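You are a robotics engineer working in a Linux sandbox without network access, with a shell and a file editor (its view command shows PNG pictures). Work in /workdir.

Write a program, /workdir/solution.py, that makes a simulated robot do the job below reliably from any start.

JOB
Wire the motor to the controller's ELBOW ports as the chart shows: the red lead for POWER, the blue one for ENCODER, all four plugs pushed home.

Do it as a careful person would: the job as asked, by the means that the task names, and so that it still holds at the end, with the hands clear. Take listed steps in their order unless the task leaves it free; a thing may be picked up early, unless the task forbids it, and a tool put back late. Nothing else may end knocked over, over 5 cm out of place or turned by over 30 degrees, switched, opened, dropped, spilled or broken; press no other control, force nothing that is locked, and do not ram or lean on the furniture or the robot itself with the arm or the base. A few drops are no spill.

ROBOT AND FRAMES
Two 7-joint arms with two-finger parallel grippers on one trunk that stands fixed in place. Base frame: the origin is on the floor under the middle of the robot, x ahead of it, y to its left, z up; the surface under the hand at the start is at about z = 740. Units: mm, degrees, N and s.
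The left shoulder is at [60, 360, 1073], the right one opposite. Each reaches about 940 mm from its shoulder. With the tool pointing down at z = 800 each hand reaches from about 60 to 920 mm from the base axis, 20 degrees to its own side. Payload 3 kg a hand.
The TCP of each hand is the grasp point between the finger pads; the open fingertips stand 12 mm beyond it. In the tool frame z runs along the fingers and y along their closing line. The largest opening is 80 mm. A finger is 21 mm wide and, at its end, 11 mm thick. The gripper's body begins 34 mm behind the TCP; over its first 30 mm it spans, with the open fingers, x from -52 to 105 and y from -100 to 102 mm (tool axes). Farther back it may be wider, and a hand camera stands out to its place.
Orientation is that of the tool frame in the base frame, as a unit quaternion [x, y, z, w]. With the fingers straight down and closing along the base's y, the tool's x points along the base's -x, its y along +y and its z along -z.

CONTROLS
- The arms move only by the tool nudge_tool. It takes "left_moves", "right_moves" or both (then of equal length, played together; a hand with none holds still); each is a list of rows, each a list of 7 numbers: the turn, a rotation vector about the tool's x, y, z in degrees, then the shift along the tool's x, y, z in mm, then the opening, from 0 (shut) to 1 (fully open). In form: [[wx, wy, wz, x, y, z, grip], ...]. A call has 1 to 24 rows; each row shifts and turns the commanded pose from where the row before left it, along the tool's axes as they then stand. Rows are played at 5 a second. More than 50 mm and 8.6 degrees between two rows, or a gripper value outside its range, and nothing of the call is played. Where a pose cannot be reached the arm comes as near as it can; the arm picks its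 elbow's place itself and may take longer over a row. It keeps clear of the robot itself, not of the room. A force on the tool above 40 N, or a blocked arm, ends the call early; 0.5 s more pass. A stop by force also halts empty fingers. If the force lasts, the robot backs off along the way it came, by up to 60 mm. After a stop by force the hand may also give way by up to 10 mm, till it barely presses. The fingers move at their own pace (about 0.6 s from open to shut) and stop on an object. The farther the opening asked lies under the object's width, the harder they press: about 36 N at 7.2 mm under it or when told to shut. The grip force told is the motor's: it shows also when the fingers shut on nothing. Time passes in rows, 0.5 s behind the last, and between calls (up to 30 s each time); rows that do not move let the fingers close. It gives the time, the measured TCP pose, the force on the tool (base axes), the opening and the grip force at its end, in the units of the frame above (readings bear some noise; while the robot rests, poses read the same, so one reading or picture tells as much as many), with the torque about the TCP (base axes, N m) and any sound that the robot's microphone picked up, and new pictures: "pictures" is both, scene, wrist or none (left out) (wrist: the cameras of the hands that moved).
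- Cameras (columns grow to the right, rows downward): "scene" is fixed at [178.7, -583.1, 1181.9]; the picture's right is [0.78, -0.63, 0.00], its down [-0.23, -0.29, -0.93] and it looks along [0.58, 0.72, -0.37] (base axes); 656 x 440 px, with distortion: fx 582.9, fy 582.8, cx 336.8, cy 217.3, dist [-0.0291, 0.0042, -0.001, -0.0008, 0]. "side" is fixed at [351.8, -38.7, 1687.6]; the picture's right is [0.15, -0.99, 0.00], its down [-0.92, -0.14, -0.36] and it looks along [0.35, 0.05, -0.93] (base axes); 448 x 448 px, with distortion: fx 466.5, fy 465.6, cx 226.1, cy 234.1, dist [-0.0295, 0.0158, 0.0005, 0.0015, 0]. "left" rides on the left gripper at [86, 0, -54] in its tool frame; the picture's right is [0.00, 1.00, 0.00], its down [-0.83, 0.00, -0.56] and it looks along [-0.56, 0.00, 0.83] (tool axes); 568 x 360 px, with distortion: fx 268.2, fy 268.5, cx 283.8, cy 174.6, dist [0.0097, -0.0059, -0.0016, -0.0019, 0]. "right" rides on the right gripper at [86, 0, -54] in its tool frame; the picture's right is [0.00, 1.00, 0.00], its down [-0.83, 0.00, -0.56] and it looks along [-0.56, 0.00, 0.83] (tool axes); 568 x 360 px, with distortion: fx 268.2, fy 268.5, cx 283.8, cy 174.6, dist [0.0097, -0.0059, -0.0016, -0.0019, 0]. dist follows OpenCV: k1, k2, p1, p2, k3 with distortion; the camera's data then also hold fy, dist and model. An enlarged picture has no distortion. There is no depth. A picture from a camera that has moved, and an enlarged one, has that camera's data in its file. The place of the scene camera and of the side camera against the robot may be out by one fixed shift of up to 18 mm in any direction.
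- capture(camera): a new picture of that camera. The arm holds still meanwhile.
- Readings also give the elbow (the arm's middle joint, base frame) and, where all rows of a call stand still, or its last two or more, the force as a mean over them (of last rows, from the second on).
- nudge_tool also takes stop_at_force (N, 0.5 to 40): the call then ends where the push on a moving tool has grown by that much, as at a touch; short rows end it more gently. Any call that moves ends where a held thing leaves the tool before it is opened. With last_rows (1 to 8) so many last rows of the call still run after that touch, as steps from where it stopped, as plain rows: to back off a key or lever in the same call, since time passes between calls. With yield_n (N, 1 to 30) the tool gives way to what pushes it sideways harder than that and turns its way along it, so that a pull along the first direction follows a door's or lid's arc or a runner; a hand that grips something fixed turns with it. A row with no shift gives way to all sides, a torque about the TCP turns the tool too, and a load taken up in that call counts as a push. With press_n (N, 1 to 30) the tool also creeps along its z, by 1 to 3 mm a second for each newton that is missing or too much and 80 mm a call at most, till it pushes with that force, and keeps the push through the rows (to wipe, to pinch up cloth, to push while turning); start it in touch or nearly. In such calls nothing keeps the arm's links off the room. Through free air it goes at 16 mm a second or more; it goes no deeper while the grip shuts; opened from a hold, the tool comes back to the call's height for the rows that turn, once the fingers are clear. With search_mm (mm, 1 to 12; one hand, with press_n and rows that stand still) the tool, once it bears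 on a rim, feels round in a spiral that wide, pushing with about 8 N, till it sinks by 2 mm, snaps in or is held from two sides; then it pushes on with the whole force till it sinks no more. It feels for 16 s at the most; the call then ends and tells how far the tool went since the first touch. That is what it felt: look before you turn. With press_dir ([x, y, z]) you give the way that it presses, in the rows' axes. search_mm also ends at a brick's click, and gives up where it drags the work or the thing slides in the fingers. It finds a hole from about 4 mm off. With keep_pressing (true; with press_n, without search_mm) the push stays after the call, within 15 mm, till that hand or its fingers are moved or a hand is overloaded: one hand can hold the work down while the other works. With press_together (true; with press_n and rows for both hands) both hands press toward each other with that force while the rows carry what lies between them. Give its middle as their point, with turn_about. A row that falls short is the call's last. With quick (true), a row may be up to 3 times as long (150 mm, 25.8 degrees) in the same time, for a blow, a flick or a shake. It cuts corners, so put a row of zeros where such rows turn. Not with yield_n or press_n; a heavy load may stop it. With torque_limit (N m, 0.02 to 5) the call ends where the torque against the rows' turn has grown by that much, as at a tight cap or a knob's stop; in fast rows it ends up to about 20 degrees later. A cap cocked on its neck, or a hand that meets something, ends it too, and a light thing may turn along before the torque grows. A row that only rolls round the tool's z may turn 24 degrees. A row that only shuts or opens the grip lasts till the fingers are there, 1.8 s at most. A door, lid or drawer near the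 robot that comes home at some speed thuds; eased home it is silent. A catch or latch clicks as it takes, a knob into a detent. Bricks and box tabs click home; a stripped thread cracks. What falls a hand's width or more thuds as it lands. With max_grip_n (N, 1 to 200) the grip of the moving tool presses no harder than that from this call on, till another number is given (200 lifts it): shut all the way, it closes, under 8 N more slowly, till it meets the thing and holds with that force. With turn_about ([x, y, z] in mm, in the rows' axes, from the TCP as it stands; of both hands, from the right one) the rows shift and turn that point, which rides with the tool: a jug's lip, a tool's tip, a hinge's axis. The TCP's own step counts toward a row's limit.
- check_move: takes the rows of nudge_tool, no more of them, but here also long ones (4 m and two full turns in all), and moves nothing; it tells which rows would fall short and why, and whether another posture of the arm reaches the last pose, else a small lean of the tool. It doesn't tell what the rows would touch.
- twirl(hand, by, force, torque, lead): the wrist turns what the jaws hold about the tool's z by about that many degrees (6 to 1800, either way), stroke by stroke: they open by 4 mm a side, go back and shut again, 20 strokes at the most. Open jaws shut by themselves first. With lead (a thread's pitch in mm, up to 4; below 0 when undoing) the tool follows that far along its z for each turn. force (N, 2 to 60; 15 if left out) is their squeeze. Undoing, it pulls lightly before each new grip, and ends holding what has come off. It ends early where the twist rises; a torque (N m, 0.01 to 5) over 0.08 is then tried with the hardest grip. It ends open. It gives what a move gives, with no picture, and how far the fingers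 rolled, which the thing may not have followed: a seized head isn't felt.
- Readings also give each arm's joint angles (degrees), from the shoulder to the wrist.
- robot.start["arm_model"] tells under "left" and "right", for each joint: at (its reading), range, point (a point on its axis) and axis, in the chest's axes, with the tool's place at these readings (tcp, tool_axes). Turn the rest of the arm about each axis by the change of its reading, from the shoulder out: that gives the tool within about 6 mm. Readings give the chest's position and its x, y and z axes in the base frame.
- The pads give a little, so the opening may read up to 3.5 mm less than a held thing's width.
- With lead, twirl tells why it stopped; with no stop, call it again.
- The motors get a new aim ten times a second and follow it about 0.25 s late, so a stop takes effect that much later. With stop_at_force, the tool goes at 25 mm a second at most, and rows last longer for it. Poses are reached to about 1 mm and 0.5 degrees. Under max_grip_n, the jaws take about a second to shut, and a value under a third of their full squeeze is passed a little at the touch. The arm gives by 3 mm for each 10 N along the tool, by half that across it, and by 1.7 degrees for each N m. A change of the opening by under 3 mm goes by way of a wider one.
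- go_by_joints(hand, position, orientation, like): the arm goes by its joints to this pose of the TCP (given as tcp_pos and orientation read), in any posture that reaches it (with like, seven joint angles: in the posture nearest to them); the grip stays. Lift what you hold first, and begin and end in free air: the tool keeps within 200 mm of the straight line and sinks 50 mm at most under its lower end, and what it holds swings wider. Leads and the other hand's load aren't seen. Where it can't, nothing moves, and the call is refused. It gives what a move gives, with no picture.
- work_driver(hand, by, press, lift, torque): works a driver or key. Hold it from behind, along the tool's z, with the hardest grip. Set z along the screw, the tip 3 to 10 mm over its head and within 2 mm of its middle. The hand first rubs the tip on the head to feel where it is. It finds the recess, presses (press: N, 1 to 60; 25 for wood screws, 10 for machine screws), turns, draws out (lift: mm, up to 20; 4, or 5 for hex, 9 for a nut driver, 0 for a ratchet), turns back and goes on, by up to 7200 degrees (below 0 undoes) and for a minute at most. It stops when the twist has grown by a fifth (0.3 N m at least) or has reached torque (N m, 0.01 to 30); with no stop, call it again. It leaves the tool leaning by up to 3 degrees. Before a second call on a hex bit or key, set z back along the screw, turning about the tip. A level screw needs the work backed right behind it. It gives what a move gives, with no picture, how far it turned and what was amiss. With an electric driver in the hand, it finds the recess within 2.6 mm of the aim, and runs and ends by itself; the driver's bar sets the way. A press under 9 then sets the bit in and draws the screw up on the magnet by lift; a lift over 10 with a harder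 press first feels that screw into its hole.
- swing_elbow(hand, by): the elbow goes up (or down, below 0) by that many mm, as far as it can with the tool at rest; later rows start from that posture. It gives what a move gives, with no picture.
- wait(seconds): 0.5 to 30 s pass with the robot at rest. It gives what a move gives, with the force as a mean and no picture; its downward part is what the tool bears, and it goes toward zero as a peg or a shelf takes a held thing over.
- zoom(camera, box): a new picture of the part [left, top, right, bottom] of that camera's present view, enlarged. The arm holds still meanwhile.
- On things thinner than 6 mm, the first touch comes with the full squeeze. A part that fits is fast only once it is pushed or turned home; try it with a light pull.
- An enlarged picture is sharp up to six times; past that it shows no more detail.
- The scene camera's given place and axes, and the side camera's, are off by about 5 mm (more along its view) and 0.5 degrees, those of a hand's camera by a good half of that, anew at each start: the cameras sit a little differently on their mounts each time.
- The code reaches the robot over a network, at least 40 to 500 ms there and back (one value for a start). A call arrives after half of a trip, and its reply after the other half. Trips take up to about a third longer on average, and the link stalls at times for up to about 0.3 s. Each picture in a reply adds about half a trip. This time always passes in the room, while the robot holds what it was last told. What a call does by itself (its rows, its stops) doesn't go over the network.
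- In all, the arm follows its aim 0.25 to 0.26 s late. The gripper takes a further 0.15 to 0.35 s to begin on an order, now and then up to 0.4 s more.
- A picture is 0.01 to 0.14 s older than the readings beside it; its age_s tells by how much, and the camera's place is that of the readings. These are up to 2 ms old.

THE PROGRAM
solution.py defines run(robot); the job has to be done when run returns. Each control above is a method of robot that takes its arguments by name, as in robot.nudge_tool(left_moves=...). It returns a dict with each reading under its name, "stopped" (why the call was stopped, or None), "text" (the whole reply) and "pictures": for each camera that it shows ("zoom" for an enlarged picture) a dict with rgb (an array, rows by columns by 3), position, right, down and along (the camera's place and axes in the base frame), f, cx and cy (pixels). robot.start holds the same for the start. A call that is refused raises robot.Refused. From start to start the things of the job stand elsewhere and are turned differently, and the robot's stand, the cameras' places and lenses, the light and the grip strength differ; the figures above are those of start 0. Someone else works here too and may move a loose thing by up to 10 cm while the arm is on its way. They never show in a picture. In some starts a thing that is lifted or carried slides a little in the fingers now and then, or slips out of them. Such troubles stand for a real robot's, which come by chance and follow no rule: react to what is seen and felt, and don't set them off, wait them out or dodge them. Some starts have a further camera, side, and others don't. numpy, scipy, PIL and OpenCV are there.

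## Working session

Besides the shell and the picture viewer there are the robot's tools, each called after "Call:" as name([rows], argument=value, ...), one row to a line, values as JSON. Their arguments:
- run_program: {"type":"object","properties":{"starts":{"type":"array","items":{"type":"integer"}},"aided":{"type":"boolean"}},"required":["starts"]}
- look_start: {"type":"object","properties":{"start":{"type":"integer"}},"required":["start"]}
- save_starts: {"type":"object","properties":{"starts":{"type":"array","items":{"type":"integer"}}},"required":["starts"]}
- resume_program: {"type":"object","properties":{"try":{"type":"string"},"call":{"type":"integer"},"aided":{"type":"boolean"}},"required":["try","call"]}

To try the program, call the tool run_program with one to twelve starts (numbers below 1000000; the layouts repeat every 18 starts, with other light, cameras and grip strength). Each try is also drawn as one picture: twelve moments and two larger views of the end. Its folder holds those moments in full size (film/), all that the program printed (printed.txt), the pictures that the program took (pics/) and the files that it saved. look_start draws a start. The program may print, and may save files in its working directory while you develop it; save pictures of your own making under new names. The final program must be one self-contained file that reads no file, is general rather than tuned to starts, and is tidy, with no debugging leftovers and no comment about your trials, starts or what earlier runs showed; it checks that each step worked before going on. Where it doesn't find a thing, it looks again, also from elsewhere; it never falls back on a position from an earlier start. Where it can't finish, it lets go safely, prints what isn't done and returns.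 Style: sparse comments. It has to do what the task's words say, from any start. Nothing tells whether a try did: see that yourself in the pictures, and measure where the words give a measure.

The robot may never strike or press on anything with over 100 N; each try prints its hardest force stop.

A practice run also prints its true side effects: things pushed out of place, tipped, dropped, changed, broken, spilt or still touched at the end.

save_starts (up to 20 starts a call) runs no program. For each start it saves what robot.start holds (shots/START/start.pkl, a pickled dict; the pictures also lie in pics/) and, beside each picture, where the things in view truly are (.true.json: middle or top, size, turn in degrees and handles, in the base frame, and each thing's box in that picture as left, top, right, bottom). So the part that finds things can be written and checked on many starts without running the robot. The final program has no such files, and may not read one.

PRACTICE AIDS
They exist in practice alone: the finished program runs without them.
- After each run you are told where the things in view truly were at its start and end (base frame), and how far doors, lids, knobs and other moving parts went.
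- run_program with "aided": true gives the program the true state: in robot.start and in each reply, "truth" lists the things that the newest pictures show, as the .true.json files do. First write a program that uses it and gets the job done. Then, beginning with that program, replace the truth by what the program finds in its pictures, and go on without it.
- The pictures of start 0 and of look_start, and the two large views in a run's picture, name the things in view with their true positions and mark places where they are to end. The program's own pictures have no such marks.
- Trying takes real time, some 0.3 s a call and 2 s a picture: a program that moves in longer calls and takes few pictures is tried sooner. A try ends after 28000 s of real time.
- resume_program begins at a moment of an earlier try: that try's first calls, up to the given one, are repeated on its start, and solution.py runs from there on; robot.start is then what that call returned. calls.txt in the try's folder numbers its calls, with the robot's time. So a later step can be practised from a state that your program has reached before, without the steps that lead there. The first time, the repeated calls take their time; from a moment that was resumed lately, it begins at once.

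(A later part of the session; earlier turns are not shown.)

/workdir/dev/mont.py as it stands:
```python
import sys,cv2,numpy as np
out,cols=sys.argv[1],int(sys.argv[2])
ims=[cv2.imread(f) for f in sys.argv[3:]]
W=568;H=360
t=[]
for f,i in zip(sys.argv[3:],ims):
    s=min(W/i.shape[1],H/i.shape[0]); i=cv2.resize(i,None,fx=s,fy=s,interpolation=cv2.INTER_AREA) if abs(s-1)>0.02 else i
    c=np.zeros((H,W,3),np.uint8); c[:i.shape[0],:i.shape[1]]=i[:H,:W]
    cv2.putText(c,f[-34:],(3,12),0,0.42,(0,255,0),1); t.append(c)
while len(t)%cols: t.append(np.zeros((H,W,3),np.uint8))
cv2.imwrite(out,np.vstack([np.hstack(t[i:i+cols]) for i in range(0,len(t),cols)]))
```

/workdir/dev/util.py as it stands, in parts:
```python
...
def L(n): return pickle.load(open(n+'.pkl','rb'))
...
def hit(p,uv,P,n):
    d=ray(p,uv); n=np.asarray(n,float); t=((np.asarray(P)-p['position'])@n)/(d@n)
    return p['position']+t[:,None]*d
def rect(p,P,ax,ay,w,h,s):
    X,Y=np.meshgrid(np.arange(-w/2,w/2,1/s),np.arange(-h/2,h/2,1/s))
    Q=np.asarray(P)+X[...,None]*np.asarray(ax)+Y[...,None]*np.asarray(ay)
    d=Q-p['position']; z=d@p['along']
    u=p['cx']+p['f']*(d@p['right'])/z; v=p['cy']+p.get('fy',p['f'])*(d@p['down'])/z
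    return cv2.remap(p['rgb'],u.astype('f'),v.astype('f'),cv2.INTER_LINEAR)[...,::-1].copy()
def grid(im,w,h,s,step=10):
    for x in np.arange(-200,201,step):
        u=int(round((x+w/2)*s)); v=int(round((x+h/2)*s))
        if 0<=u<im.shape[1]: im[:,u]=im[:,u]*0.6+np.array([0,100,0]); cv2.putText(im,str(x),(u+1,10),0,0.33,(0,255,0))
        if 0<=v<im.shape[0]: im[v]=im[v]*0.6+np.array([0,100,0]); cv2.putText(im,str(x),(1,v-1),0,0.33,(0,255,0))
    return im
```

Call:
run_program(starts=[0])

```text
start 0: the program ran to its end; ended at 75 s after 82 calls; force stops 0; side effects: none; picture: runs/003_start0/film.png
truly, at the start (base frame, mm): red lead middle [533.0, 77.0, 742.0]; red plug middle [674.0, 269.0, 747.0], turned -98.0 degrees; red plug middle [613.0, -147.0, 747.0], turned -99.0 degrees; blue lead middle [607.0, -46.0, 743.0]; blue plug middle [668.0, 68.0, 747.0], turned -82.0 degrees; blue plug middle [696.0, -140.0, 747.0], turned -83.0 degrees; black arm controller middle [831.0, 97.0, 783.0], turned -97.0 degrees; elbow motor middle [825.0, -193.0, 796.0], turned -115.0 degrees
truly, at the end (base frame, mm): red lead middle [533.0, 77.0, 742.0]; red plug middle [674.0, 269.0, 747.0], turned -98.0 degrees; red plug middle [613.0, -147.0, 747.0], turned -99.0 degrees; blue lead middle [607.0, -46.0, 743.0]; blue plug middle [668.0, 68.0, 747.0], turned -82.0 degrees; blue plug middle [696.0, -140.0, 747.0], turned -83.0 degrees; elbow motor middle [825.0, -193.0, 796.0], turned -115.0 degrees; black arm controller middle [834.0, 101.0, 783.0], turned -97.0 degrees
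0.18 0.08 0.03] F [0.1, 0.3, 0.3]
    [722.9, -110.4, 811.3] [0.418, 0.899, -0.053, 0.117]
    [722.9, -110.4, 811.3] [0.418, 0.899, -0.053, 0.117]
right to [ 701.5 -138.2  810. ] err [-1.2 -2.  -0.8] [0.09 0.31 0.37] F [0.6, 0.1, -0.7]
    [700.3, -140.2, 809.2] [0.207, 0.944, -0.056, 0.25]
    [700.3, -140.2, 809.2] [0.207, 0.944, -0.056, 0.25]
right to [726.9 -83.8 810. ] err [-2.7 -8.7 -2.3] [-0.18 -0.04 -0.31] F [-9.2, -15.3, -0.1]
    [724.2, -92.4, 807.7] [0.218, 0.967, -0.031, 0.128]
    [724.2, -92.4, 807.7] [0.218, 0.967, -0.03, 0.127]
right to [ 696. -140.  797.] err [4.8 9.6 2. ] [ 0.25 -0.33  0.57] F [-0.2, 0.0, 1.0]
right to [ 696. -140.  817.] err [ 1.5  0.8 -0.6] [-0.23 -0.01 -0.  ] F [0.1, -0.5, 0.2]
right to [ 746. -140.  877.] err [-3.8 -1.5  1.5] [0.05 0.01 0.13] F [0.4, 0.6, 0.3]
right to [ 696. -140.  847.] err [ 1.3  0.9 -1.8] [ 0.19 -0.26 -0.14] F [0.4, -0.4, -0.1]
right to [ 613. -147.  797.] err [-1.7 -0.7  2.3] [-0.12 -0.11  0.17] F [-0.8, -0.6, 0.0]
right to [ 613. -147.  817.] err [-0.8 -0.3  0.1] [ 0.14  0.33 -0.18] F [0.1, 0.3, -1.2]
right to [ 663. -147.  877.] err [ 2.2 -0.9  0. ] [-0.06  0.02  0.37] F [1.0, 0.2, 0.0]
right to [ 613. -147.  847.] err [ 1.1  1.2 -0.4] [-0.02 -0.2  -0.19] F [0.3, 1.0, 0.1]
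right to [ 600. -140.  850.] err [-0.6  0.4 -0.3] [ 0.23 -0.06  0.03] F [-0.6, 0.2, -0.5]
0.3 57.5 [599.4, -139.7, 849.6] [-0.002, 0.991, 0.001, 0.131]
0.3 58.3 [599.8, -139.0, 849.5] [-0.002, 0.991, 0.001, 0.131]
0.3 59.1 [599.1, -138.1, 850.8] [-0.002, 0.991, 0.001, 0.131]
1 59.9 [599.0, -137.0, 850.8] [-0.002, 0.991, 0.001, 0.131]
1 60.8 [599.0, -137.0, 850.8] [-0.002, 0.991, 0.001, 0.131]
-1 61.6 [599.1, -138.3, 849.7] [-0.002, 0.991, 0.001, 0.131]
-1 62.4 [598.6, -139.0, 849.6] [-0.002, 0.991, 0.001, 0.131]
-0.3 63.2 [599.3, -139.7, 849.9] [-0.002, 0.991, 0.001, 0.131]
-0.3 64.0 [599.3, -139.7, 850.0] [-0.002, 0.991, 0.001, 0.131]
5 64.8 [598.9, -134.9, 850.1] [-0.002, 0.991, 0.001, 0.131]
-5 65.6 [599.5, -139.1, 849.0] [-0.002, 0.991, 0.002, 0.131]
0 66.4 [599.5, -139.2, 848.9] [-0.002, 0.991, 0.001, 0.131]
0 67.2 [599.5, -139.2, 849.0] [-0.002, 0.991, 0.001, 0.131]
40 68.5 [599.4, -22.2, 847.9] [-0.002, 0.991, 0.0, 0.131]
0 69.7 [599.1, -21.4, 847.9] [-0.002, 0.991, 0.001, 0.131]
0 70.9 [599.1, -21.4, 847.9] [-0.002, 0.991, 0.001, 0.131]
-40 72.1 [597.6, -140.6, 851.1] [-0.003, 0.991, 0.003, 0.132]
0 73.3 [598.0, -141.4, 851.2] [-0.002, 0.991, 0.001, 0.131]
0 74.5 [598.0, -141.4, 851.1] [-0.002, 0.991, 0.001, 0.131]
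```

```bash
cd /workdir/runs/003_start0; head -22 printed.txt; python3 ../../dev/mont.py ../../v/m.png 3 m0.png m2.png m3.png p0.png p1.png p2.png p3.png p4.png p5.png
```

```text
left to [ 560.  350. 1000.] err [1.2 6.2 1.1] [-0.11 -0.11  0.  ] F [0.2, -1.3, 0.1]
right to [ 701.5 -138.2  810. ] err [-0.5  0.6  0.6] [0.15 0.15 0.22] F [-0.2, -0.2, 1.0]
    [701.2, -138.1, 809.5] [0.213, 0.968, -0.027, 0.128]
    [701.2, -138.1, 809.5] [0.213, 0.968, -0.027, 0.128]
right to [ 656.2 -117.1  810. ] err [ 0.  -0.8 -0.5] [-0.23  0.22 -0.31] F [-0.5, -0.3, -1.1]
    [656.5, -118.4, 809.5] [0.217, 0.968, -0.031, 0.126]
    [656.5, -118.4, 809.5] [0.217, 0.968, -0.031, 0.126]
right to [ 710.6 -142.4  810. ] err [ 0.9  3.  -0.5] [ 0.11 -0.02  0.04] F [-0.5, -0.5, -0.1]
    [711.8, -139.9, 809.6] [0.217, 0.976, 0.001, 0.002]
    [711.8, -139.9, 809.5] [0.217, 0.976, 0.001, 0.002]
right to [ 694. -172.  810.] err [-1.3 -0.2  1.8] [-0.01 -0.06  0.11] F [0.5, 0.0, -0.9]
    [692.6, -172.4, 811.5] [0.001, 0.991, 0.0, 0.13]
    [692.6, -172.4, 811.5] [0.001, 0.991, 0.0, 0.13]
right to [ 722.6 -110.7  810. ] err [0.4 0.2 1.4] [0.18 0.08 0.03] F [0.1, 0.3, 0.3]
    [722.9, -110.4, 811.3] [0.418, 0.899, -0.053, 0.117]
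    [722.9, -110.4, 811.3] [0.418, 0.899, -0.053, 0.117]
right to [ 701.5 -138.2  810. ] err [-1.2 -2.  -0.8] [0.09 0.31 0.37] F [0.6, 0.1, -0.7]
    [700.3, -140.2, 809.2] [0.207, 0.944, -0.056, 0.25]
    [700.3, -140.2, 809.2] [0.207, 0.944, -0.056, 0.25]
right to [726.9 -83.8 810. ] err [-2.7 -8.7 -2.3] [-0.18 -0.04 -0.31] F [-9.2, -15.3, -0.1]
    [724.2, -92.4, 807.7] [0.218, 0.967, -0.031, 0.128]
    [724.2, -92.4, 807.7] [0.218, 0.967, -0.03, 0.127]
```

View /workdir/v/m.png

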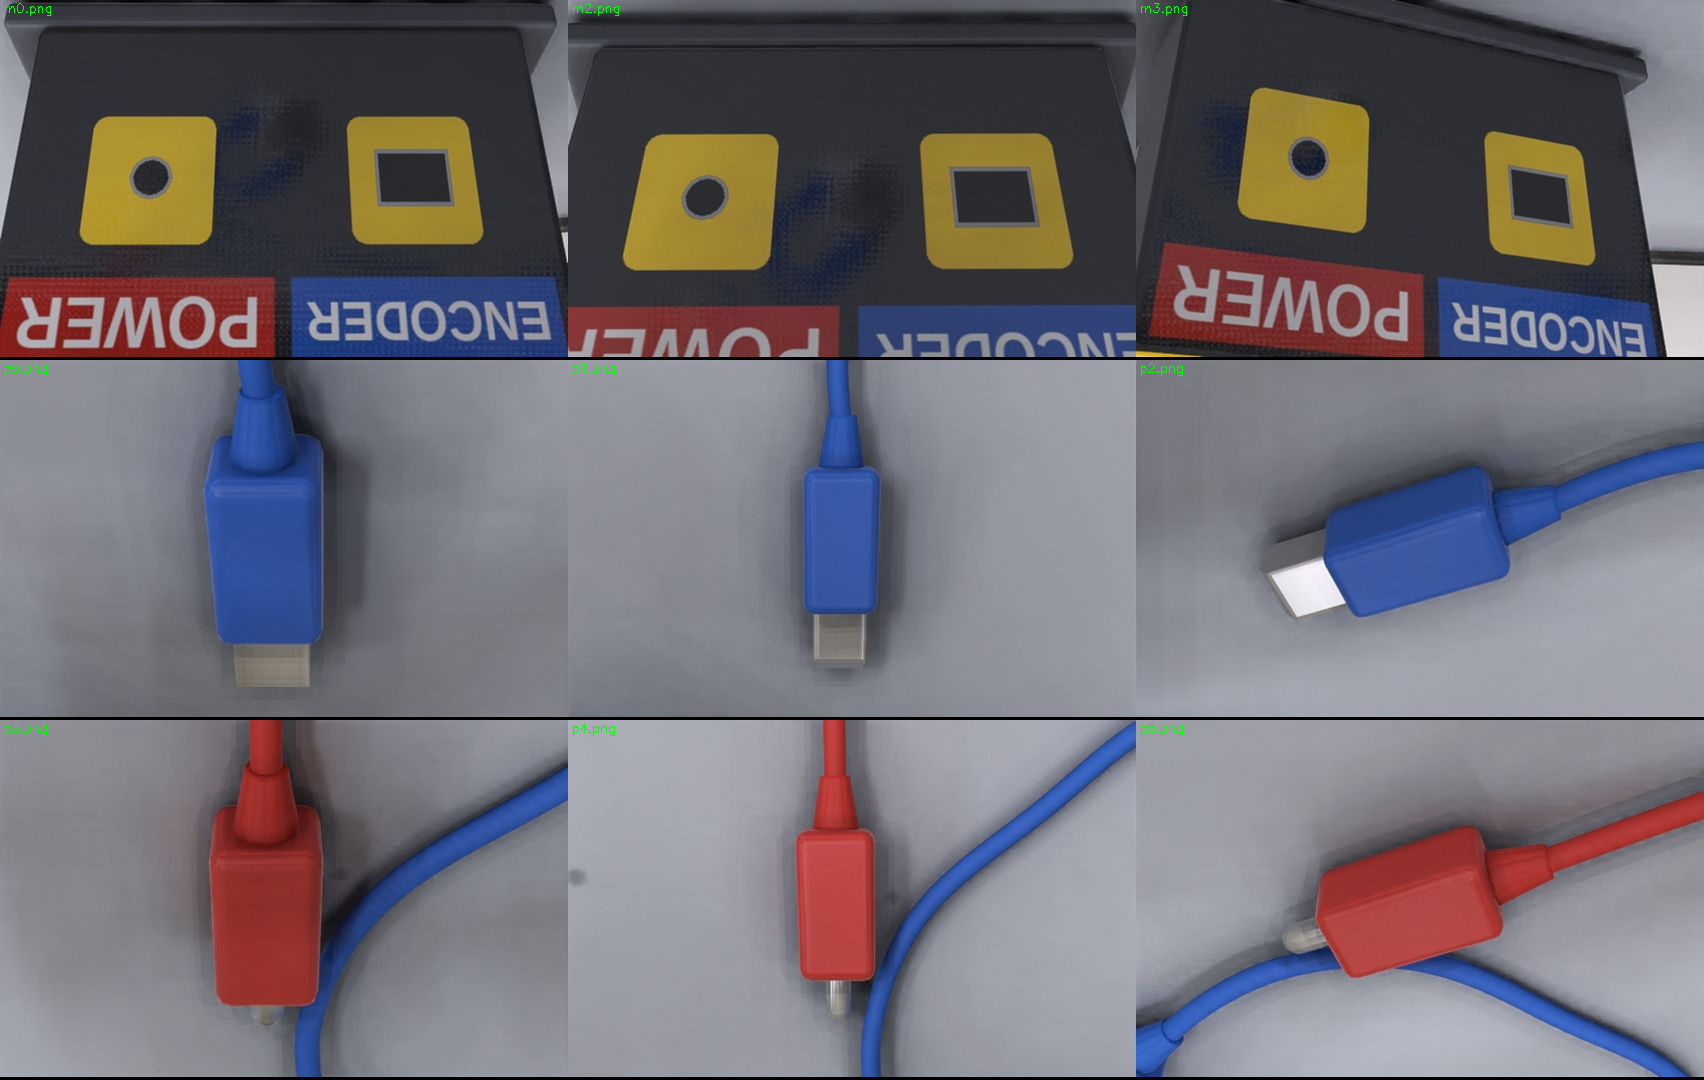

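```bash
cd /workdir/runs/003_start0; cat > ../../dev/fit1.py <<'EOF'
from util import *
from scipy.optimize import least_squares
from scipy import ndimage as ndi
def score(rgb,c):
    r,g,b=np.moveaxis(cv2.GaussianBlur(rgb.astype('f'),(0,0),0.7),2,0)
    return {'yellow':np.minimum(r,g)-b,'red':r-np.maximum(g,b),'blue':b-(r+g)/2}[c]
def outline(s,mask,step=2):
    cs,_=cv2.findContours(mask.astype('u1'),cv2.RETR_EXTERNAL,cv2.CHAIN_APPROX_NONE)
    c=max(cs,key=len)[:,0].astype(float)
    t=ndi.gaussian_filter1d(c,2.5,axis=0,order=1,mode='wrap'); t/=np.linalg.norm(t,axis=1,keepdims=True)+1e-9
    n=np.stack([-t[:,1],t[:,0]],1)
    H,W=mask.shape
    ok=(c[:,0]>4)&(c[:,1]>4)&(c[:,0]<W-5)&(c[:,1]<H-5)
    c,n=c[ok][::step],n[ok][::step]
    k=np.linspace(-4,4,33)
    q=c[:,None]+k[None,:,None]*n[:,None]
    v=ndi.map_coordinates(s,[q[...,1],q[...,0]],order=1)
    a,b=v[:,:3].mean(1),v[:,-3:].mean(1)
    fr=np.clip((v-b[:,None])/((a-b)[:,None]+1e-6),0,1)
    e=-4+0.25*(fr.sum(1)-0.5)
    return c+e[:,None]*n
def corr(p,x):
    R=Rot.from_quat(p['state']['right_orientation']).as_matrix()
    Q=R@Rot.from_rotvec(np.radians(x[3:])).as_matrix()@R.T
    q=dict(p); q['position']=p['position']+R@x[:3]
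    for k in ('right','down','along'): q[k]=Q@p[k]
    return q
def rsq(u,v,a,b,r):
    x=np.abs(u)-a+r; y=np.abs(v)-b+r
    return np.hypot(np.maximum(x,0),np.maximum(y,0))+np.minimum(np.maximum(x,y),0)-r
if __name__=='__main__':
    D=[]
    for k in range(7):
        p=L(f'm{k}'); s=score(p['rgb'],'yellow'); lab,n=ndi.label(s>45)
        lum=cv2.GaussianBlur(p['rgb'].astype('f'),(0,0),0.7)[...,:2].mean(2)
        for i in range(1,n+1):
            m=lab==i
            if m.sum()>2500 and ndi.binary_fill_holes(m).sum()>1.05*m.sum(): D.append((k,p,outline(lum,ndi.binary_fill_holes(m))))
    print([(d[0],len(d[2])) for d in D])
    def res(x,sel=None):
        P=x[:3];y=np.radians(x[3]);f=np.array([np.cos(y),np.sin(y),0]);l=np.array([-f[1],f[0],0]); out=[]
        for k,p,c in D:
            if sel is not None and k!=sel: continue
            Q=hit(corr(p,x[8:14]),c,P,f)-P
            out.append(rsq(np.abs(Q@l)-x[7]/2,Q[:,2],x[4],x[5],x[6]))
        return np.concatenate(out)
    x=np.array([774,-172,780,-25,12,12,3,50,0,0,0,0,0,0.])
    r=least_squares(res,x,loss='soft_l1',f_scale=0.1); x=r.x; print(x,np.sqrt(np.mean(r.fun**2)))
    for k in range(7):
        r=least_squares(lambda y:res(np.r_[y,x[4:]],k),x[:4],loss='soft_l1',f_scale=0.1); 
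        r2=least_squares(lambda y:res(np.r_[y,x[4:8],np.zeros(6)],k),x[:4],loss='soft_l1',f_scale=0.1); 
        print(k,r.x-x[:4],np.sqrt(np.mean(r.fun**2)),r2.x-x[:4],np.sqrt(np.mean(r2.fun**2)))
    np.save('cal.npy',x[8:])
EOF
/workdir/py ../../dev/fit1.py
```

```text
[(0, 238), (0, 236), (1, 201), (1, 201), (2, 256), (2, 254), (3, 235), (3, 207), (4, 239), (4, 212), (5, 233), (5, 231), (6, 243)]
[ 769.3  -168.34  779.25  -25.24   12.11   11.94    2.8    49.99    0.73    0.41    0.51   -0.38    0.39   -0.31] 0.06736694116575716
0 [ 0.03  0.02 -0.06  0.11] 0.014577656892621237 [ 0.17 -2.2   1.79  0.38] 0.05349922517965575
1 [-0.11  0.05  0.05  0.11] 0.016774915398234638 [-0.13 -2.46  2.24  0.59] 0.051183565550784384
2 [-0.06 -0.03  0.03  0.06] 0.014713666326822172 [ 0.4  -2.28  1.56  0.35] 0.0609802222745146
3 [ 0.55 -0.07 -0.3   0.27] 0.0199377707960949 [ 1.92 -2.01  1.45  0.1 ] 0.03509878282948086
4 [-0.05 -0.    0.05 -0.04] 0.0164306340795718 [-1.39 -1.44  2.19  0.23] 0.08024381055838235
5 [ 0.26  0.04 -0.01  0.17] 0.01926337803248683 [ 0.06 -2.03  2.    0.27] 0.047444829946938515
6 [ 0.07 -0.02  0.03  0.13] 0.01322213461268266 [ 0.04 -2.12  1.98  0.01] 0.029286566992743155
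```

```bash
cd /workdir/runs/003_start0; cat > ../../dev/fit2.py <<'EOF'
from fit1 import *
cal=np.load('cal.npy')
def sdf(q,dim):
    a,b,c,r,bl,r0,r1=dim
    d=np.abs(q)-(np.array([a,b,c])-r)
    box=np.linalg.norm(np.maximum(d,0),axis=-1)+np.minimum(d.max(-1),0)-r
    s=(-q[...,0]-a)
    rad=np.hypot(q[...,1],q[...,2])-(r0+(r1-r0)*s/bl)
    ax=np.abs(s-bl/2)-bl/2
    cone=np.hypot(np.maximum(rad,0),np.maximum(ax,0))+np.minimum(np.maximum(rad,ax),0)
    return box,cone
def miss(o,d,P,R,dim):
    o=(o-P)@R; d=d@R; d=d/np.linalg.norm(d,axis=1,keepdims=True)
    t0=-(d@o); out=[]
    for j in range(2):
        lo,hi=t0-35,t0+35
        for i in range(24):
            m1=lo+(hi-lo)*.382; m2=lo+(hi-lo)*.618
            f1=sdf(o+m1[:,None]*d,dim)[j]; f2=sdf(o+m2[:,None]*d,dim)[j]
            c=f1<f2; hi=np.where(c,m2,hi); lo=np.where(c,lo,m1)
        out.append(f1)
    return np.minimum(*out)
if __name__=='__main__':
  for col,ks,P,yw in (('blue',(0,1,2),[696,-140,747.5],7),('red',(3,4,5),[613,-147,747.5],-9)):
    D=[]
    for k in ks:
        p=corr(L(f'p{k}'),cal); s=score(p['rgb'],col); lab,n=ndi.label(s>40)
        m=lab==np.argmax(np.bincount(lab.ravel())[1:])+1
        c=outline(s,m,3); d=ray(p,c)
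        e=miss(p['position'],d,np.array(P),Rot.from_euler('z',yw,degrees=True).as_matrix(),[15,8,7.5,1.5,12,4.5,3])
        D.append((p,d[np.abs(e)<3]))
    def res(x):
        R=Rot.from_euler('ZYX',x[3:6],degrees=True).as_matrix()
        return np.concatenate([miss(p['position'],d,x[:3],R,x[6:]) for p,d in D])
    r=least_squares(res,[*P,yw,0,0,15,8,7.5,1.5,12,4.5,3],loss='cauchy',f_scale=0.15,diff_step=None,x_scale=1); print(col,r.x,np.median(np.abs(r.fun)))
    x=r.x; R=Rot.from_euler('ZYX',x[3:6],degrees=True).as_matrix()
    ims=[grid(rect(D[1][0],x[:3]+R[:,2]*h,R[:,0],R[:,1],70,24,14),70,24,14,5) for h in ((4,) if col=='blue' else (0,))]
    ims+=[grid(rect(D[2][0],x[:3]+R[:,2]*h,R[:,0],R[:,1],70,24,14),70,24,14,5) for h in ((4,) if col=='blue' else (0,))]
    cv2.imwrite(f'../../v/{col}.png',np.vstack(ims))
  cv2.imwrite('../../v/m.png',np.hstack([cv2.imread(f'../../v/{c}.png') for c in ('red','blue')]))
EOF
time /workdir/py ../../dev/fit2.py
```

```text
blue [ 694.75 -141.03  746.6     7.15    0.19   -0.04   14.66    7.87    6.87    1.71   12.8     4.82    2.51] 0.031192357020737527
red [ 612.53 -148.3   746.61   -8.5     0.2     0.34   14.64    7.9     6.86    1.63   16.49    4.96    1.7 ] 0.050871275829250884
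real	0m19.281s
user	0m19.341s
sys	0m0.128s
```

View /workdir/v/m.png

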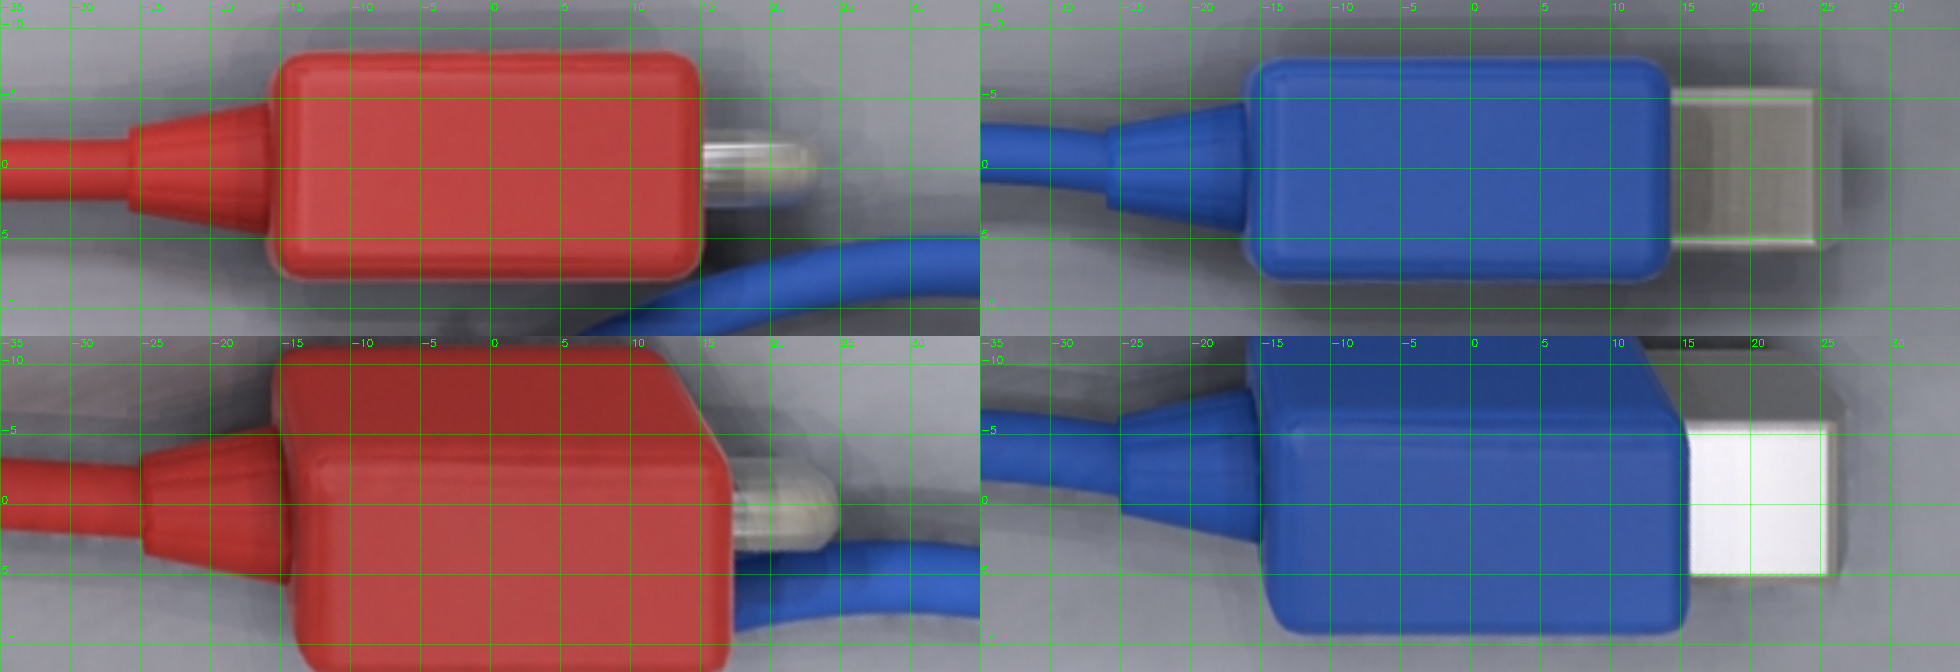

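```bash
cd /workdir; cat > dev/base.py <<'EOF'
import math, pickle
import cv2
import numpy as np
from scipy.spatial.transform import Rotation as Rot
np.set_printoptions(precision=2,suppress=True,linewidth=160)

DOWN = np.diag([-1.0, 1.0, -1.0])

def attitude(yaw=0.0, tilt=0.0):
    return Rot.from_euler('ZY', [yaw, -tilt], degrees=True).as_matrix() @ DOWN

def heading(yaw):
    a = math.radians(yaw)
    return np.array([math.cos(a), math.sin(a), 0]), np.array([-math.sin(a), math.cos(a), 0])

class Bot:
    def __init__(self, robot):
        self.r = robot
        self.last = robot.start
        self.grip = {h: min(1.0, robot.start[h + '_gripper_width'] / 80) for h in ('left', 'right')}
        self.cmd = {h: self.pose(h) for h in ('left', 'right')}
    def pose(self, h):
        return np.array(self.last[h + '_tcp_pos'], float), Rot.from_quat(self.last[h + '_orientation']).as_matrix()
    def rows(self, h, p, R, step=40, turn=7):
        p0, R0 = self.cmd[h]
        w = Rot.from_matrix(R0.T @ R).as_rotvec()
        n = max(1, math.ceil(np.linalg.norm(p - p0) / step), math.ceil(np.degrees(np.linalg.norm(w)) / turn))
        out = []
        for i in range(n):
            Ri = R0 @ Rot.from_rotvec(w * i / n).as_matrix()
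            out.append([*np.degrees(w / n), *(Ri.T @ (p - p0) / n), self.grip[h]])
        return [[float(v) for v in r] for r in out]
    def move(self, h, p, R=None, step=30, turn=7, **kw):
        p = np.array(p, float)
        R = self.cmd[h][1] if R is None else R
        rows = self.rows(h, p, R, step, turn)
        kw.setdefault('pictures', 'none')
        self.cmd[h] = (p, R)
        for i in range(0, len(rows), 24):
            self.last = self.r.nudge_tool(**{h + '_moves': rows[i:i + 24]}, **kw)
            if self.last['stopped']:
                print('stopped', self.last['stopped'])
                self.cmd[h] = self.pose(h)
                break
        q, Q = self.pose(h)
        print(self.last['time'], h, 'to', np.round(p, 1), 'err', np.round(q - p, 1), np.round(np.degrees(Rot.from_matrix(Q @ R.T).as_rotvec()), 2), 'F', self.last[h + '_ft_force'], self.last[h + '_gripper_width'], [l for l in self.last['text'].split('\n') if 'ound' in l])
        return self.last
    def shift(self, h, d, **kw):
        return self.move(h, self.cmd[h][0] + d, **kw)
    def settle(self, h, p, tol=0.5):
        for i in range(5):
            e = p - self.pose(h)[0]
            if np.linalg.norm(e) < tol: break
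            self.shift(h, e * 0.8)
        print('settled', self.pose(h)[0] - p)
    def set_grip(self, h, g, **kw):
        self.grip[h] = g
        self.last = self.r.nudge_tool(**{h + '_moves': [[0, 0, 0, 0, 0, 0, g]]}, pictures='none', **kw)
        print('grip', self.last[h + '_gripper_width'], self.last[h + '_gripper_force'])
    def shot(self, cam, name, box=None):
        r = self.r.zoom(camera=cam, box=[int(v) for v in box]) if box is not None else self.r.capture(camera=cam)
        pic = r['pictures']['zoom' if box is not None else cam]
        d = dict(pic); d['state'] = {k: v for k, v in self.last.items() if k not in ('pictures',)}; d['truth'] = r.get('truth')
        pickle.dump(d, open(name + '.pkl', 'wb'))
        cv2.imwrite(name + '.png', pic['rgb'][:, :, ::-1])
        return pic

def project(pic, P):
    d = np.asarray(P, float) - pic['position']
    z = d @ pic['along']
    return np.stack([pic['cx'] + pic['f'] * (d @ pic['right']) / z, pic['cy'] + pic.get('fy', pic['f']) * (d @ pic['down']) / z], -1)

def around(pic, P, w):
    u, v = project(pic, P)
    H, W = pic['rgb'].shape[:2]
    h = w * H / W
    l = np.clip(u - w / 2, 0, W - w); t = np.clip(v - h / 2, 0, H - h)
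    return [l, t, l + w, t + h]
EOF
cat > dev/e3.py <<'EOF'

def run(robot):
    b = Bot(robot)
    b.move('left', [560, 350, 1000], attitude())
    f, l = heading(7.15)
    P = np.array([694.75, -141.0, 747])
    b.grip['right'] = 0.45
    T = P - 5 * f + [0, 0, 8]
    b.move('right', T + [0, 0, 40], attitude(7.15, 15))
    b.settle('right', T + [0, 0, 40])
    b.shift('right', [0, 0, -50], stop_at_force=3, step=3)
    print(b.last['text'])
    b.shift('right', [0, 0, 1.5])
    b.set_grip('right', 0)
    T = b.pose('right')[0]
    off = b.pose('right')[1].T @ (P - T)
    print('off', off)
    pic = b.shot('right', 'g0_full')
    b.shot('right', 'g0', around(pic, P, 150))
    b.shift('right', [0, 0, 33], step=10)
    pic = b.shot('right', 'g1_full')
    box = around(pic, P + [0, 0, 33], 150)
    b.shot('right', 'g1', box)
    f, l = heading(-25.24)
    port = np.array([769.3, -168.34, 779.6]) + 25 * l
    R = attitude(-25.24, 15)
    T = port - f * (15 + 12 + 25) - R @ off
    b.move('right', T, R, step=15)
    b.shot('right', 'g2', box)
    b.shot('right', 'g2_full')
    b.shot('scene', 'g2_scene', [380, 250, 560, 370])
    b.shift('right', 20 * f, step=10)
    b.settle('right', T + 20 * f)
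    b.shot('right', 'g3', box)
    for i in range(22):
        b.shift('right', f)
        F = np.array(b.last['right_ft_force']); d = b.pose('right')[0] - T
        print('   depth', d @ f - 25, d @ l, d[2], 'F', F @ f, F @ l, F[2])
        if F @ f < -20: break
    print(b.last['text'])
    b.shot('right', 'g4', box)
    b.shot('scene', 'g4_scene', [380, 250, 560, 370])
    b.set_grip('right', 0.35)
    b.shot('right', 'g5', box)
    b.shift('right', [0, 0, 40] - 15 * f)
    b.shot('right', 'g6_full')
    b.shot('scene', 'g6_scene', [380, 250, 560, 370])
EOF
cat dev/base.py dev/e3.py > solution.py
```

```text
(no output)
```

Call:
run_program(starts=[0], aided=true)

```text
start 0: the program ran to its end; ended at 38 s after 44 calls; force stops 3, the hardest at 40 N; side effects: none; picture: runs/004_start0/film.png
truly, at the start (base frame, mm): red lead middle [533.0, 77.0, 742.0]; red plug middle [674.0, 269.0, 747.0], turned -98.0 degrees; red plug middle [613.0, -147.0, 747.0], turned -99.0 degrees; blue lead middle [607.0, -46.0, 743.0]; blue plug middle [668.0, 68.0, 747.0], turned -82.0 degrees; blue plug middle [696.0, -140.0, 747.0], turned -83.0 degrees; black arm controller middle [831.0, 97.0, 783.0], turned -97.0 degrees; elbow motor middle [825.0, -193.0, 796.0], turned -115.0 degrees
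truly, at the end (base frame, mm): red lead middle [533.0, 77.0, 742.0]; red plug middle [674.0, 269.0, 747.0], turned -98.0 degrees; red plug middle [613.0, -147.0, 747.0], turned -98.0 degrees; blue lead middle [640.0, -44.0, 743.0]; blue plug middle [669.0, 72.0, 747.0], turned -79.0 degrees; blue plug middle [754.0, -116.0, 747.0], turned -73.0 degrees; elbow motor middle [825.0, -193.0, 796.0], turned -115.0 degrees; black arm controller middle [831.0, 97.0, 783.0], turned -97.0 degrees; wiring chart middle [1063.0, -47.0, 873.0], turned -97.0 degrees
8004 F -4.896076132511854 -0.8708837492155715 0.7
29.1 right to [ 751.4 -132.9  789. ] err [-1.9  1.8  0.8] [-0.02 -0.    0.11] F [-6.7, 1.5, 1.8] 14.9 []
   depth 0.7200361396021968 1.7636260505719834 1.9230831351079587 F -6.69996451349227 -1.500158497607604 1.8
29.9 right to [ 752.3 -133.3  789. ] err [-2.7  2.2  0.7] [ 0.08 -0.02  0.24] F [-9.1, 2.7, 2.3] 14.9 []
   depth 0.8104890977990493 1.8062671381922923 1.8230831351080496 F -9.382528561659845 -1.4381091021328112 2.3
30.7 right to [ 753.2 -133.7  789. ] err [-3.4  2.6  0.5] [ 0.06 -0.02  0.35] F [-11.3, 3.1, 3.6] 14.9 []
   depth 0.9913950141926513 1.891549313432864 1.6230831351080042 F -11.543057992471358 -2.0144011969920785 3.6
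31.5 right to [ 754.1 -134.1  789. ] err [-4.5  3.2  0.6] [0.17 0.09 0.5 ] F [-14.4, 4.3, 2.6] 14.9 []
   depth 0.7252069225584563 1.987173054585947 1.723083135108027 F -14.85879274801676 -2.250839414859385 2.6
32.3 right to [ 755.  -134.6  789. ] err [-5.4  3.8  0.5] [0.28 0.08 0.51] F [-18.3, 2.3, 5.9] 14.9 []
   depth 0.6825658349381563 2.0776260127827744 1.6230831351080042 F -17.53363636528723 -5.722900995987728 5.9
33.1 right to [ 755.9 -135.   789. ] err [-6.2  4.2  0.4] [0.28 0.08 0.51] F [-18.6, 2.9, 5.5] 14.9 []
   depth 0.7730187931350088 2.120267100403085 1.5230831351079814 F -18.060841765599523 -5.308106509667633 5.5
34.0 right to [ 756.9 -135.4  789. ] err [-7.2  4.6  0.4] [0.28 0.08 0.51] F [-21.1, 3.5, 7.2] 14.9 []
   depth 0.7730187931350088 2.120267100403085 1.5230831351079814 F -20.578012246242135 -5.831415950994135 7.2
time: 34.0
left_tcp_pos: [558.8, 353.8, 1001.1]
left_orientation: [0.0, 1.0, 0.0, 0.0]
left_ft_force: [0.5, -0.4, 0.7]
left_wrist_torque: [0.01, -0.03, -0.01]
left_gripper_width: 80.2
left_gripper_force: 0.1
left_joint angles: [2.0, -3.2, -1.3, 133.4, -0.1, 49.7, 0.8]
left_elbow: [123.5, 358.4, 1392.4]
right_tcp_pos: [749.7, -130.8, 789.4]
right_orientation: [0.109, 0.984, 0.023, 0.142]
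right_ft_force: [-21.1, 3.5, 7.2]
right_wrist_torque: [0.55, -0.02, 0.31]
right_gripper_width: 14.9
right_gripper_force: 36.2
right_joint angles: [21.2, 48.2, -3.1, 95.0, -6.5, 21.2, 37.9]
right_elbow: [333.4, -259.0, 1222.1]
right joints allow a turn about the tool's z of: [110.0, -280.0]
chest position: [-0.7, 0.1, 1073.0]
chest axes: [[1.0, 0.0, 0.0006], [0.0, 1.0, -0.0001], [-0.0006, 0.0001, 1.0]]
stops so far: 3, the hardest at 40 N
grip 27.9 0.0
37.9 right to [ 743.3 -129.   829. ] err [ 0.5 -1.1 -2.3] [-0.33  0.15 -0.05] F [-0.1, -0.2, -0.9] 27.9 []
```

```bash
cd /workdir/runs/004_start0; grep -v '^left_\|^chest\|joint\|elbow' printed.txt | head -48; python3 ../../dev/mont.py ../../v/m.png 3 g0_full.png g0.png g1.png g2.png g2_scene.png g3.png g4.png g4_scene.png g6_full.png
```

```text
1.4 left to [ 560.  350. 1000.] err [-0.7  3.6  0.7] [-0.11 -0.11  0.  ] F [0.1, -1.3, 0.1] 80.2 []
4.6 right to [ 689.8 -141.6  795. ] err [ 2.   1.5 -2.5] [-0.01  0.15 -0.1 ] F [0.0, 0.4, 0.1] 35.5 []
5.4 right to [ 688.2 -142.8  797. ] err [ 2.   0.8 -2.8] [-0.01  0.15 -0.1 ] F [-0.5, -0.2, -0.1] 35.5 []
6.3 right to [ 687.9 -142.5  797.6] err [ 1.6  1.2 -2.5] [-0.11  0.15 -0.23] F [0.7, 1.0, -0.9] 35.5 []
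settled [-0.29  0.32  0.1 ]
stopped stopped in row 17 (right hand): the force on the tool changed by as much as was asked; the commanded pose now lies on the row's line, as far along as the tool got
10.3 right to [ 687.9 -142.5  747.6] err [-0.6  0.7  6.8] [-0.01  0.15 -0.1 ] F [-0.1, -0.2, 0.5] 35.5 []
time: 10.3
right_tcp_pos: [687.3, -141.8, 754.4]
right_orientation: [-0.061, 0.99, 0.008, 0.129]
right_ft_force: [-0.1, -0.2, 0.5]
right_wrist_torque: [0.02, 0.0, -0.02]
right_gripper_width: 35.5
right_gripper_force: 0.0
stopped in row 17 (right hand): the force on the tool changed by as much as was asked; the commanded pose now lies on the row's line, as far along as the tool got
11.1 right to [ 687.3 -141.8  755.9] err [ 0.2 -1.7 -0.5] [-0.1  -0.01 -0.13] F [0.3, 0.2, 0.0] 35.5 []
grip 15.0 36.2
off [-5.11  1.52  9.94]
14.1 right to [ 687.3 -141.8  788.9] err [-1.7 -1.7 -0.8] [-0.1  -0.01 -0.13] F [0.0, 0.1, -0.1] 15.0 []
stopped stopped in row 5 (right hand): the force on the tool passed its limit at 40 N (the readings are from after the stop); the commanded pose is now the measured one
16.1 right to [ 725.5 -121.7  787.9] err [-9.9 -5.2  1. ] [ 0.29 -0.27  9.4 ] F [0.3, -0.3, 0.1] 15.0 []
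17.8 right to [ 733.7 -135.4  788.9] err [-0.9  1.2  2.3] [ 0.78 -0.34  0.8 ] F [-4.1, 0.5, 4.2] 15.0 []
stopped stopped in row 1 (right hand): the force on the tool passed its limit at 40 N (the readings are from after the stop); the commanded pose is now the measured one
18.8 right to [ 742.3 -132.3  786.2] err [-5.8 -1.8  5.3] [ 1.06 -0.61  1.07] F [-1.7, -0.4, 1.3] 15.0 []
19.6 right to [ 742.2 -131.   788.6] err [-1.   0.3  2.2] [ 0.92 -0.34  0.61] F [-4.7, -1.1, 4.6] 14.9 []
20.4 right to [ 744.1 -130.7  786.3] err [-1.8  0.2  4. ] [ 1.25 -0.74  1.23] F [-9.4, -6.1, 8.3] 14.9 []
21.2 right to [ 745.1 -130.5  784.3] err [-2.6  0.2  5.5] [ 1.57 -0.89  1.28] F [-9.3, -4.4, 8.8] 14.9 []
22.1 right to [ 745.9 -130.4  782.8] err [-2.3  0.1  6.3] [ 1.95 -1.18  1.68] F [-12.4, -5.1, 11.9] 14.9 []
settled [ 0.03 -0.04  1.22]
23.1 right to [ 746.8 -130.9  782.8] err [-2.6  0.6  6.3] [ 1.9  -1.17  2.02] F [-14.2, -4.9, 12.6] 14.9 []
   depth -4.415099345792271 0.22727207227075455 1.223083135108027 F -10.75490677055551 -10.487229393727366 12.6
stopped stopped in row 1 (right hand): the force on the tool passed its limit at 40 N (the readings are from after the stop); the commanded pose is now the measured one
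24.1 right to [ 747.7 -131.3  782.8] err [-1.7  1.   6.2] [ 2.34 -1.23  2.19] F [-0.8, 0.8, -0.7] 14.9 []
   depth -2.786946098249331 0.9948116494361324 1.1230831351080042 F -1.0647523665370582 0.3824949646122605 -0.7
25.0 right to [ 746.9 -130.7  789. ] err [ 0.3 -0.3  0.4] [-0.1   0.02 -0.13] F [0.8, 0.5, 1.0] 14.9 []
   depth -1.4030229865452064 0.8733339935019343 1.5230831351079814 F 0.51041822747316 0.7933934919465608 1.0
25.8 right to [ 747.8 -131.2  789. ] err [0.7 0.8 0.8] [ 0.02  0.   -0.11] F [-0.4, 0.7, 0.3] 14.9 []
   depth -0.4829810557082226 1.9703858817468012 1.9230831351079587 F -0.6602994461294286 0.46260635689662744 0.3
26.6 right to [ 748.7 -131.6  789. ] err [0.3 0.9 1. ] [-0.11  0.01 -0.02] F [-1.4, 0.5, 1.3] 14.9 []
   depth 0.09720699813683353 1.9122324452578197 2.123083135108004 F -1.479546852857153 -0.14471043570003583 1.3
27.4 right to [ 749.6 -132.   789. ] err [-0.3  0.9  0.8] [0.11 0.1  0.13] F [-1.5, 1.4, 0.2] 14.9 []
   depth 0.5391302232084882 1.6783438753313638 1.9230831351079587 F -1.953769599636684 0.6267251004511559 0.2
28.2 right to [ 750.5 -132.4  789. ] err [-1.2  1.2  1. ] [-0.23  0.03 -0.03] F [-4.8, 1.3, 0.7] 14.9 []
   depth 0.5817713108287847 1.5878909171345366 2.123083135108004 F -4.896076132511854 -0.8708837492155715 0.7
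29.1 right to [ 751.4 -132.9  789. ] err [-1.9  1.8  0.8] [-0.02 -0.    0.11] F [-6.7, 1.5, 1.8] 14.9 []
   depth 0.7200361396021968 1.7636260505719834 1.9230831351079587 F -6.69996451349227 -1.500158497607604 1.8
29.9 right to [ 752.3 -133.3  789. ] err [-2.7  2.2  0.7] [ 0.08 -0.02  0.24] F [-9.1, 2.7, 2.3] 14.9 []
   depth 0.8104890977990493 1.8062671381922923 1.8230831351080496 F -9.382528561659845 -1.4381091021328112 2.3
```

View /workdir/v/m.png

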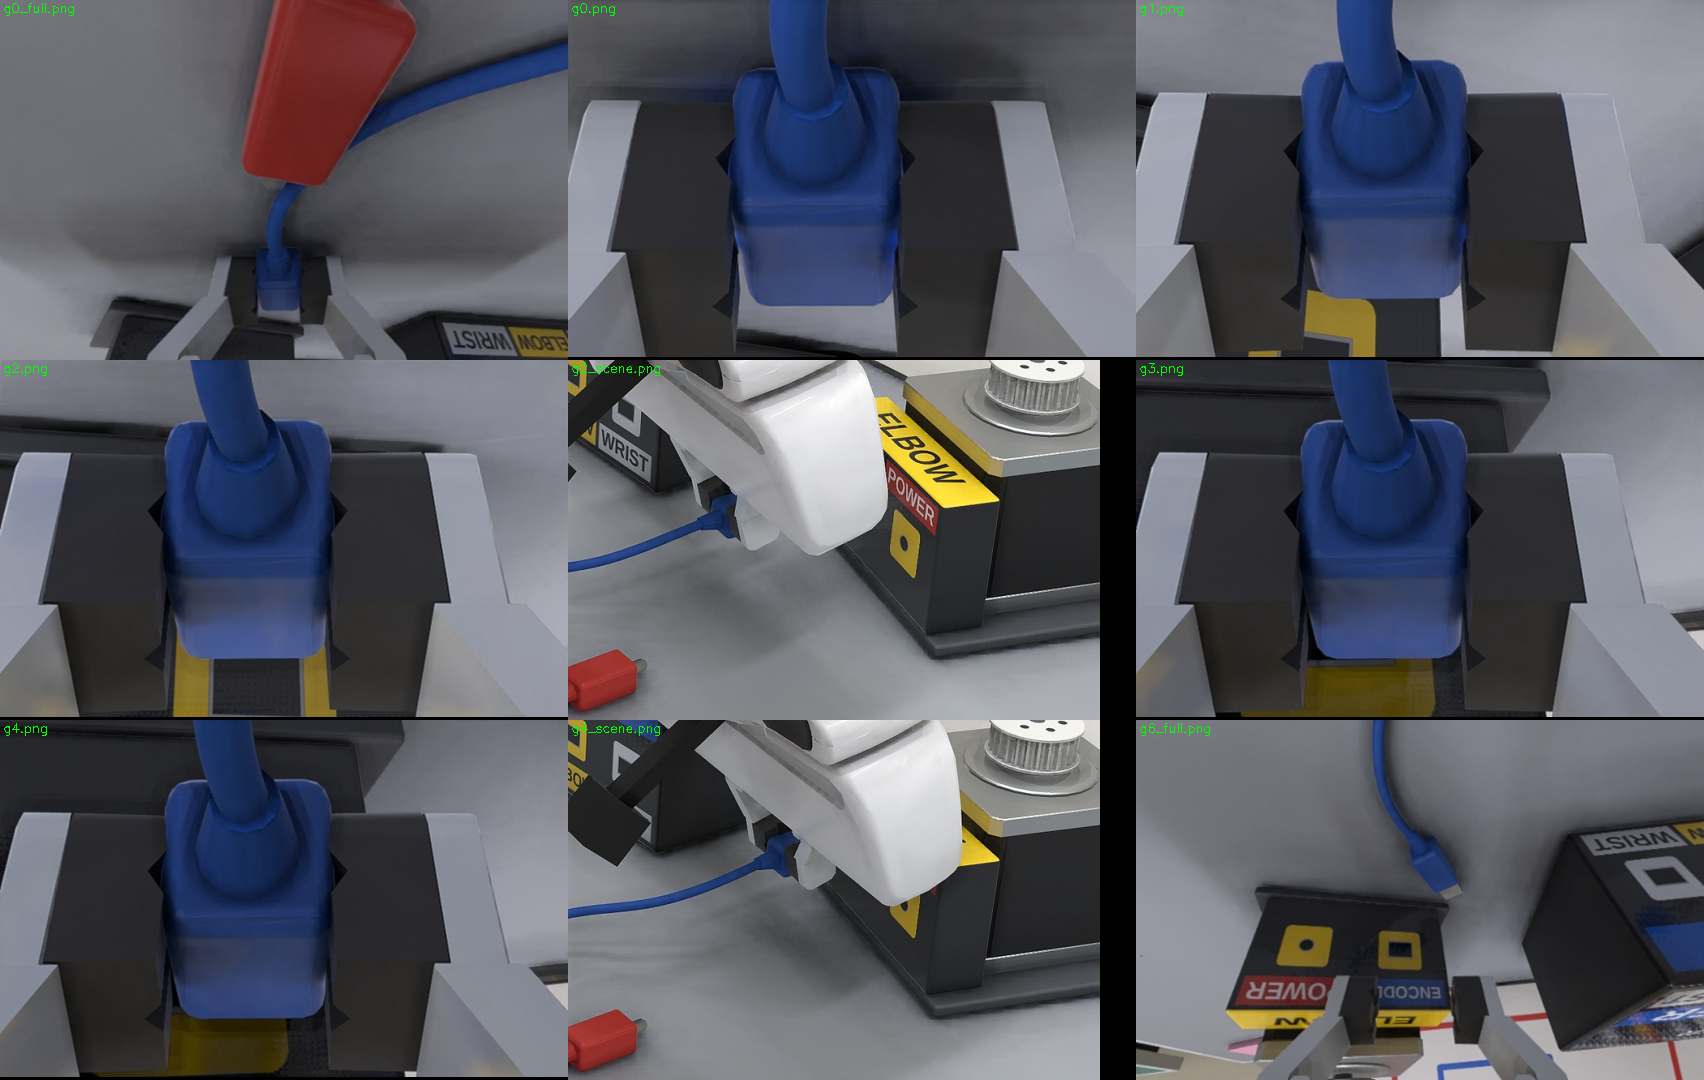

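```bash
cd /workdir; cat > dev/e4.py <<'EOF'

def run(robot):
    b = Bot(robot)
    b.move('left', [530, 160, 930], attitude(0, 20))
    b.move('right', [530, -160, 930], attitude(0, 20))
    b.last = robot.wait(seconds=0.5)
    b.shot('left', 'sl')
    b.shot('right', 'sr')
EOF
cat dev/base.py dev/e4.py > solution.py
```

```text
(no output)
```

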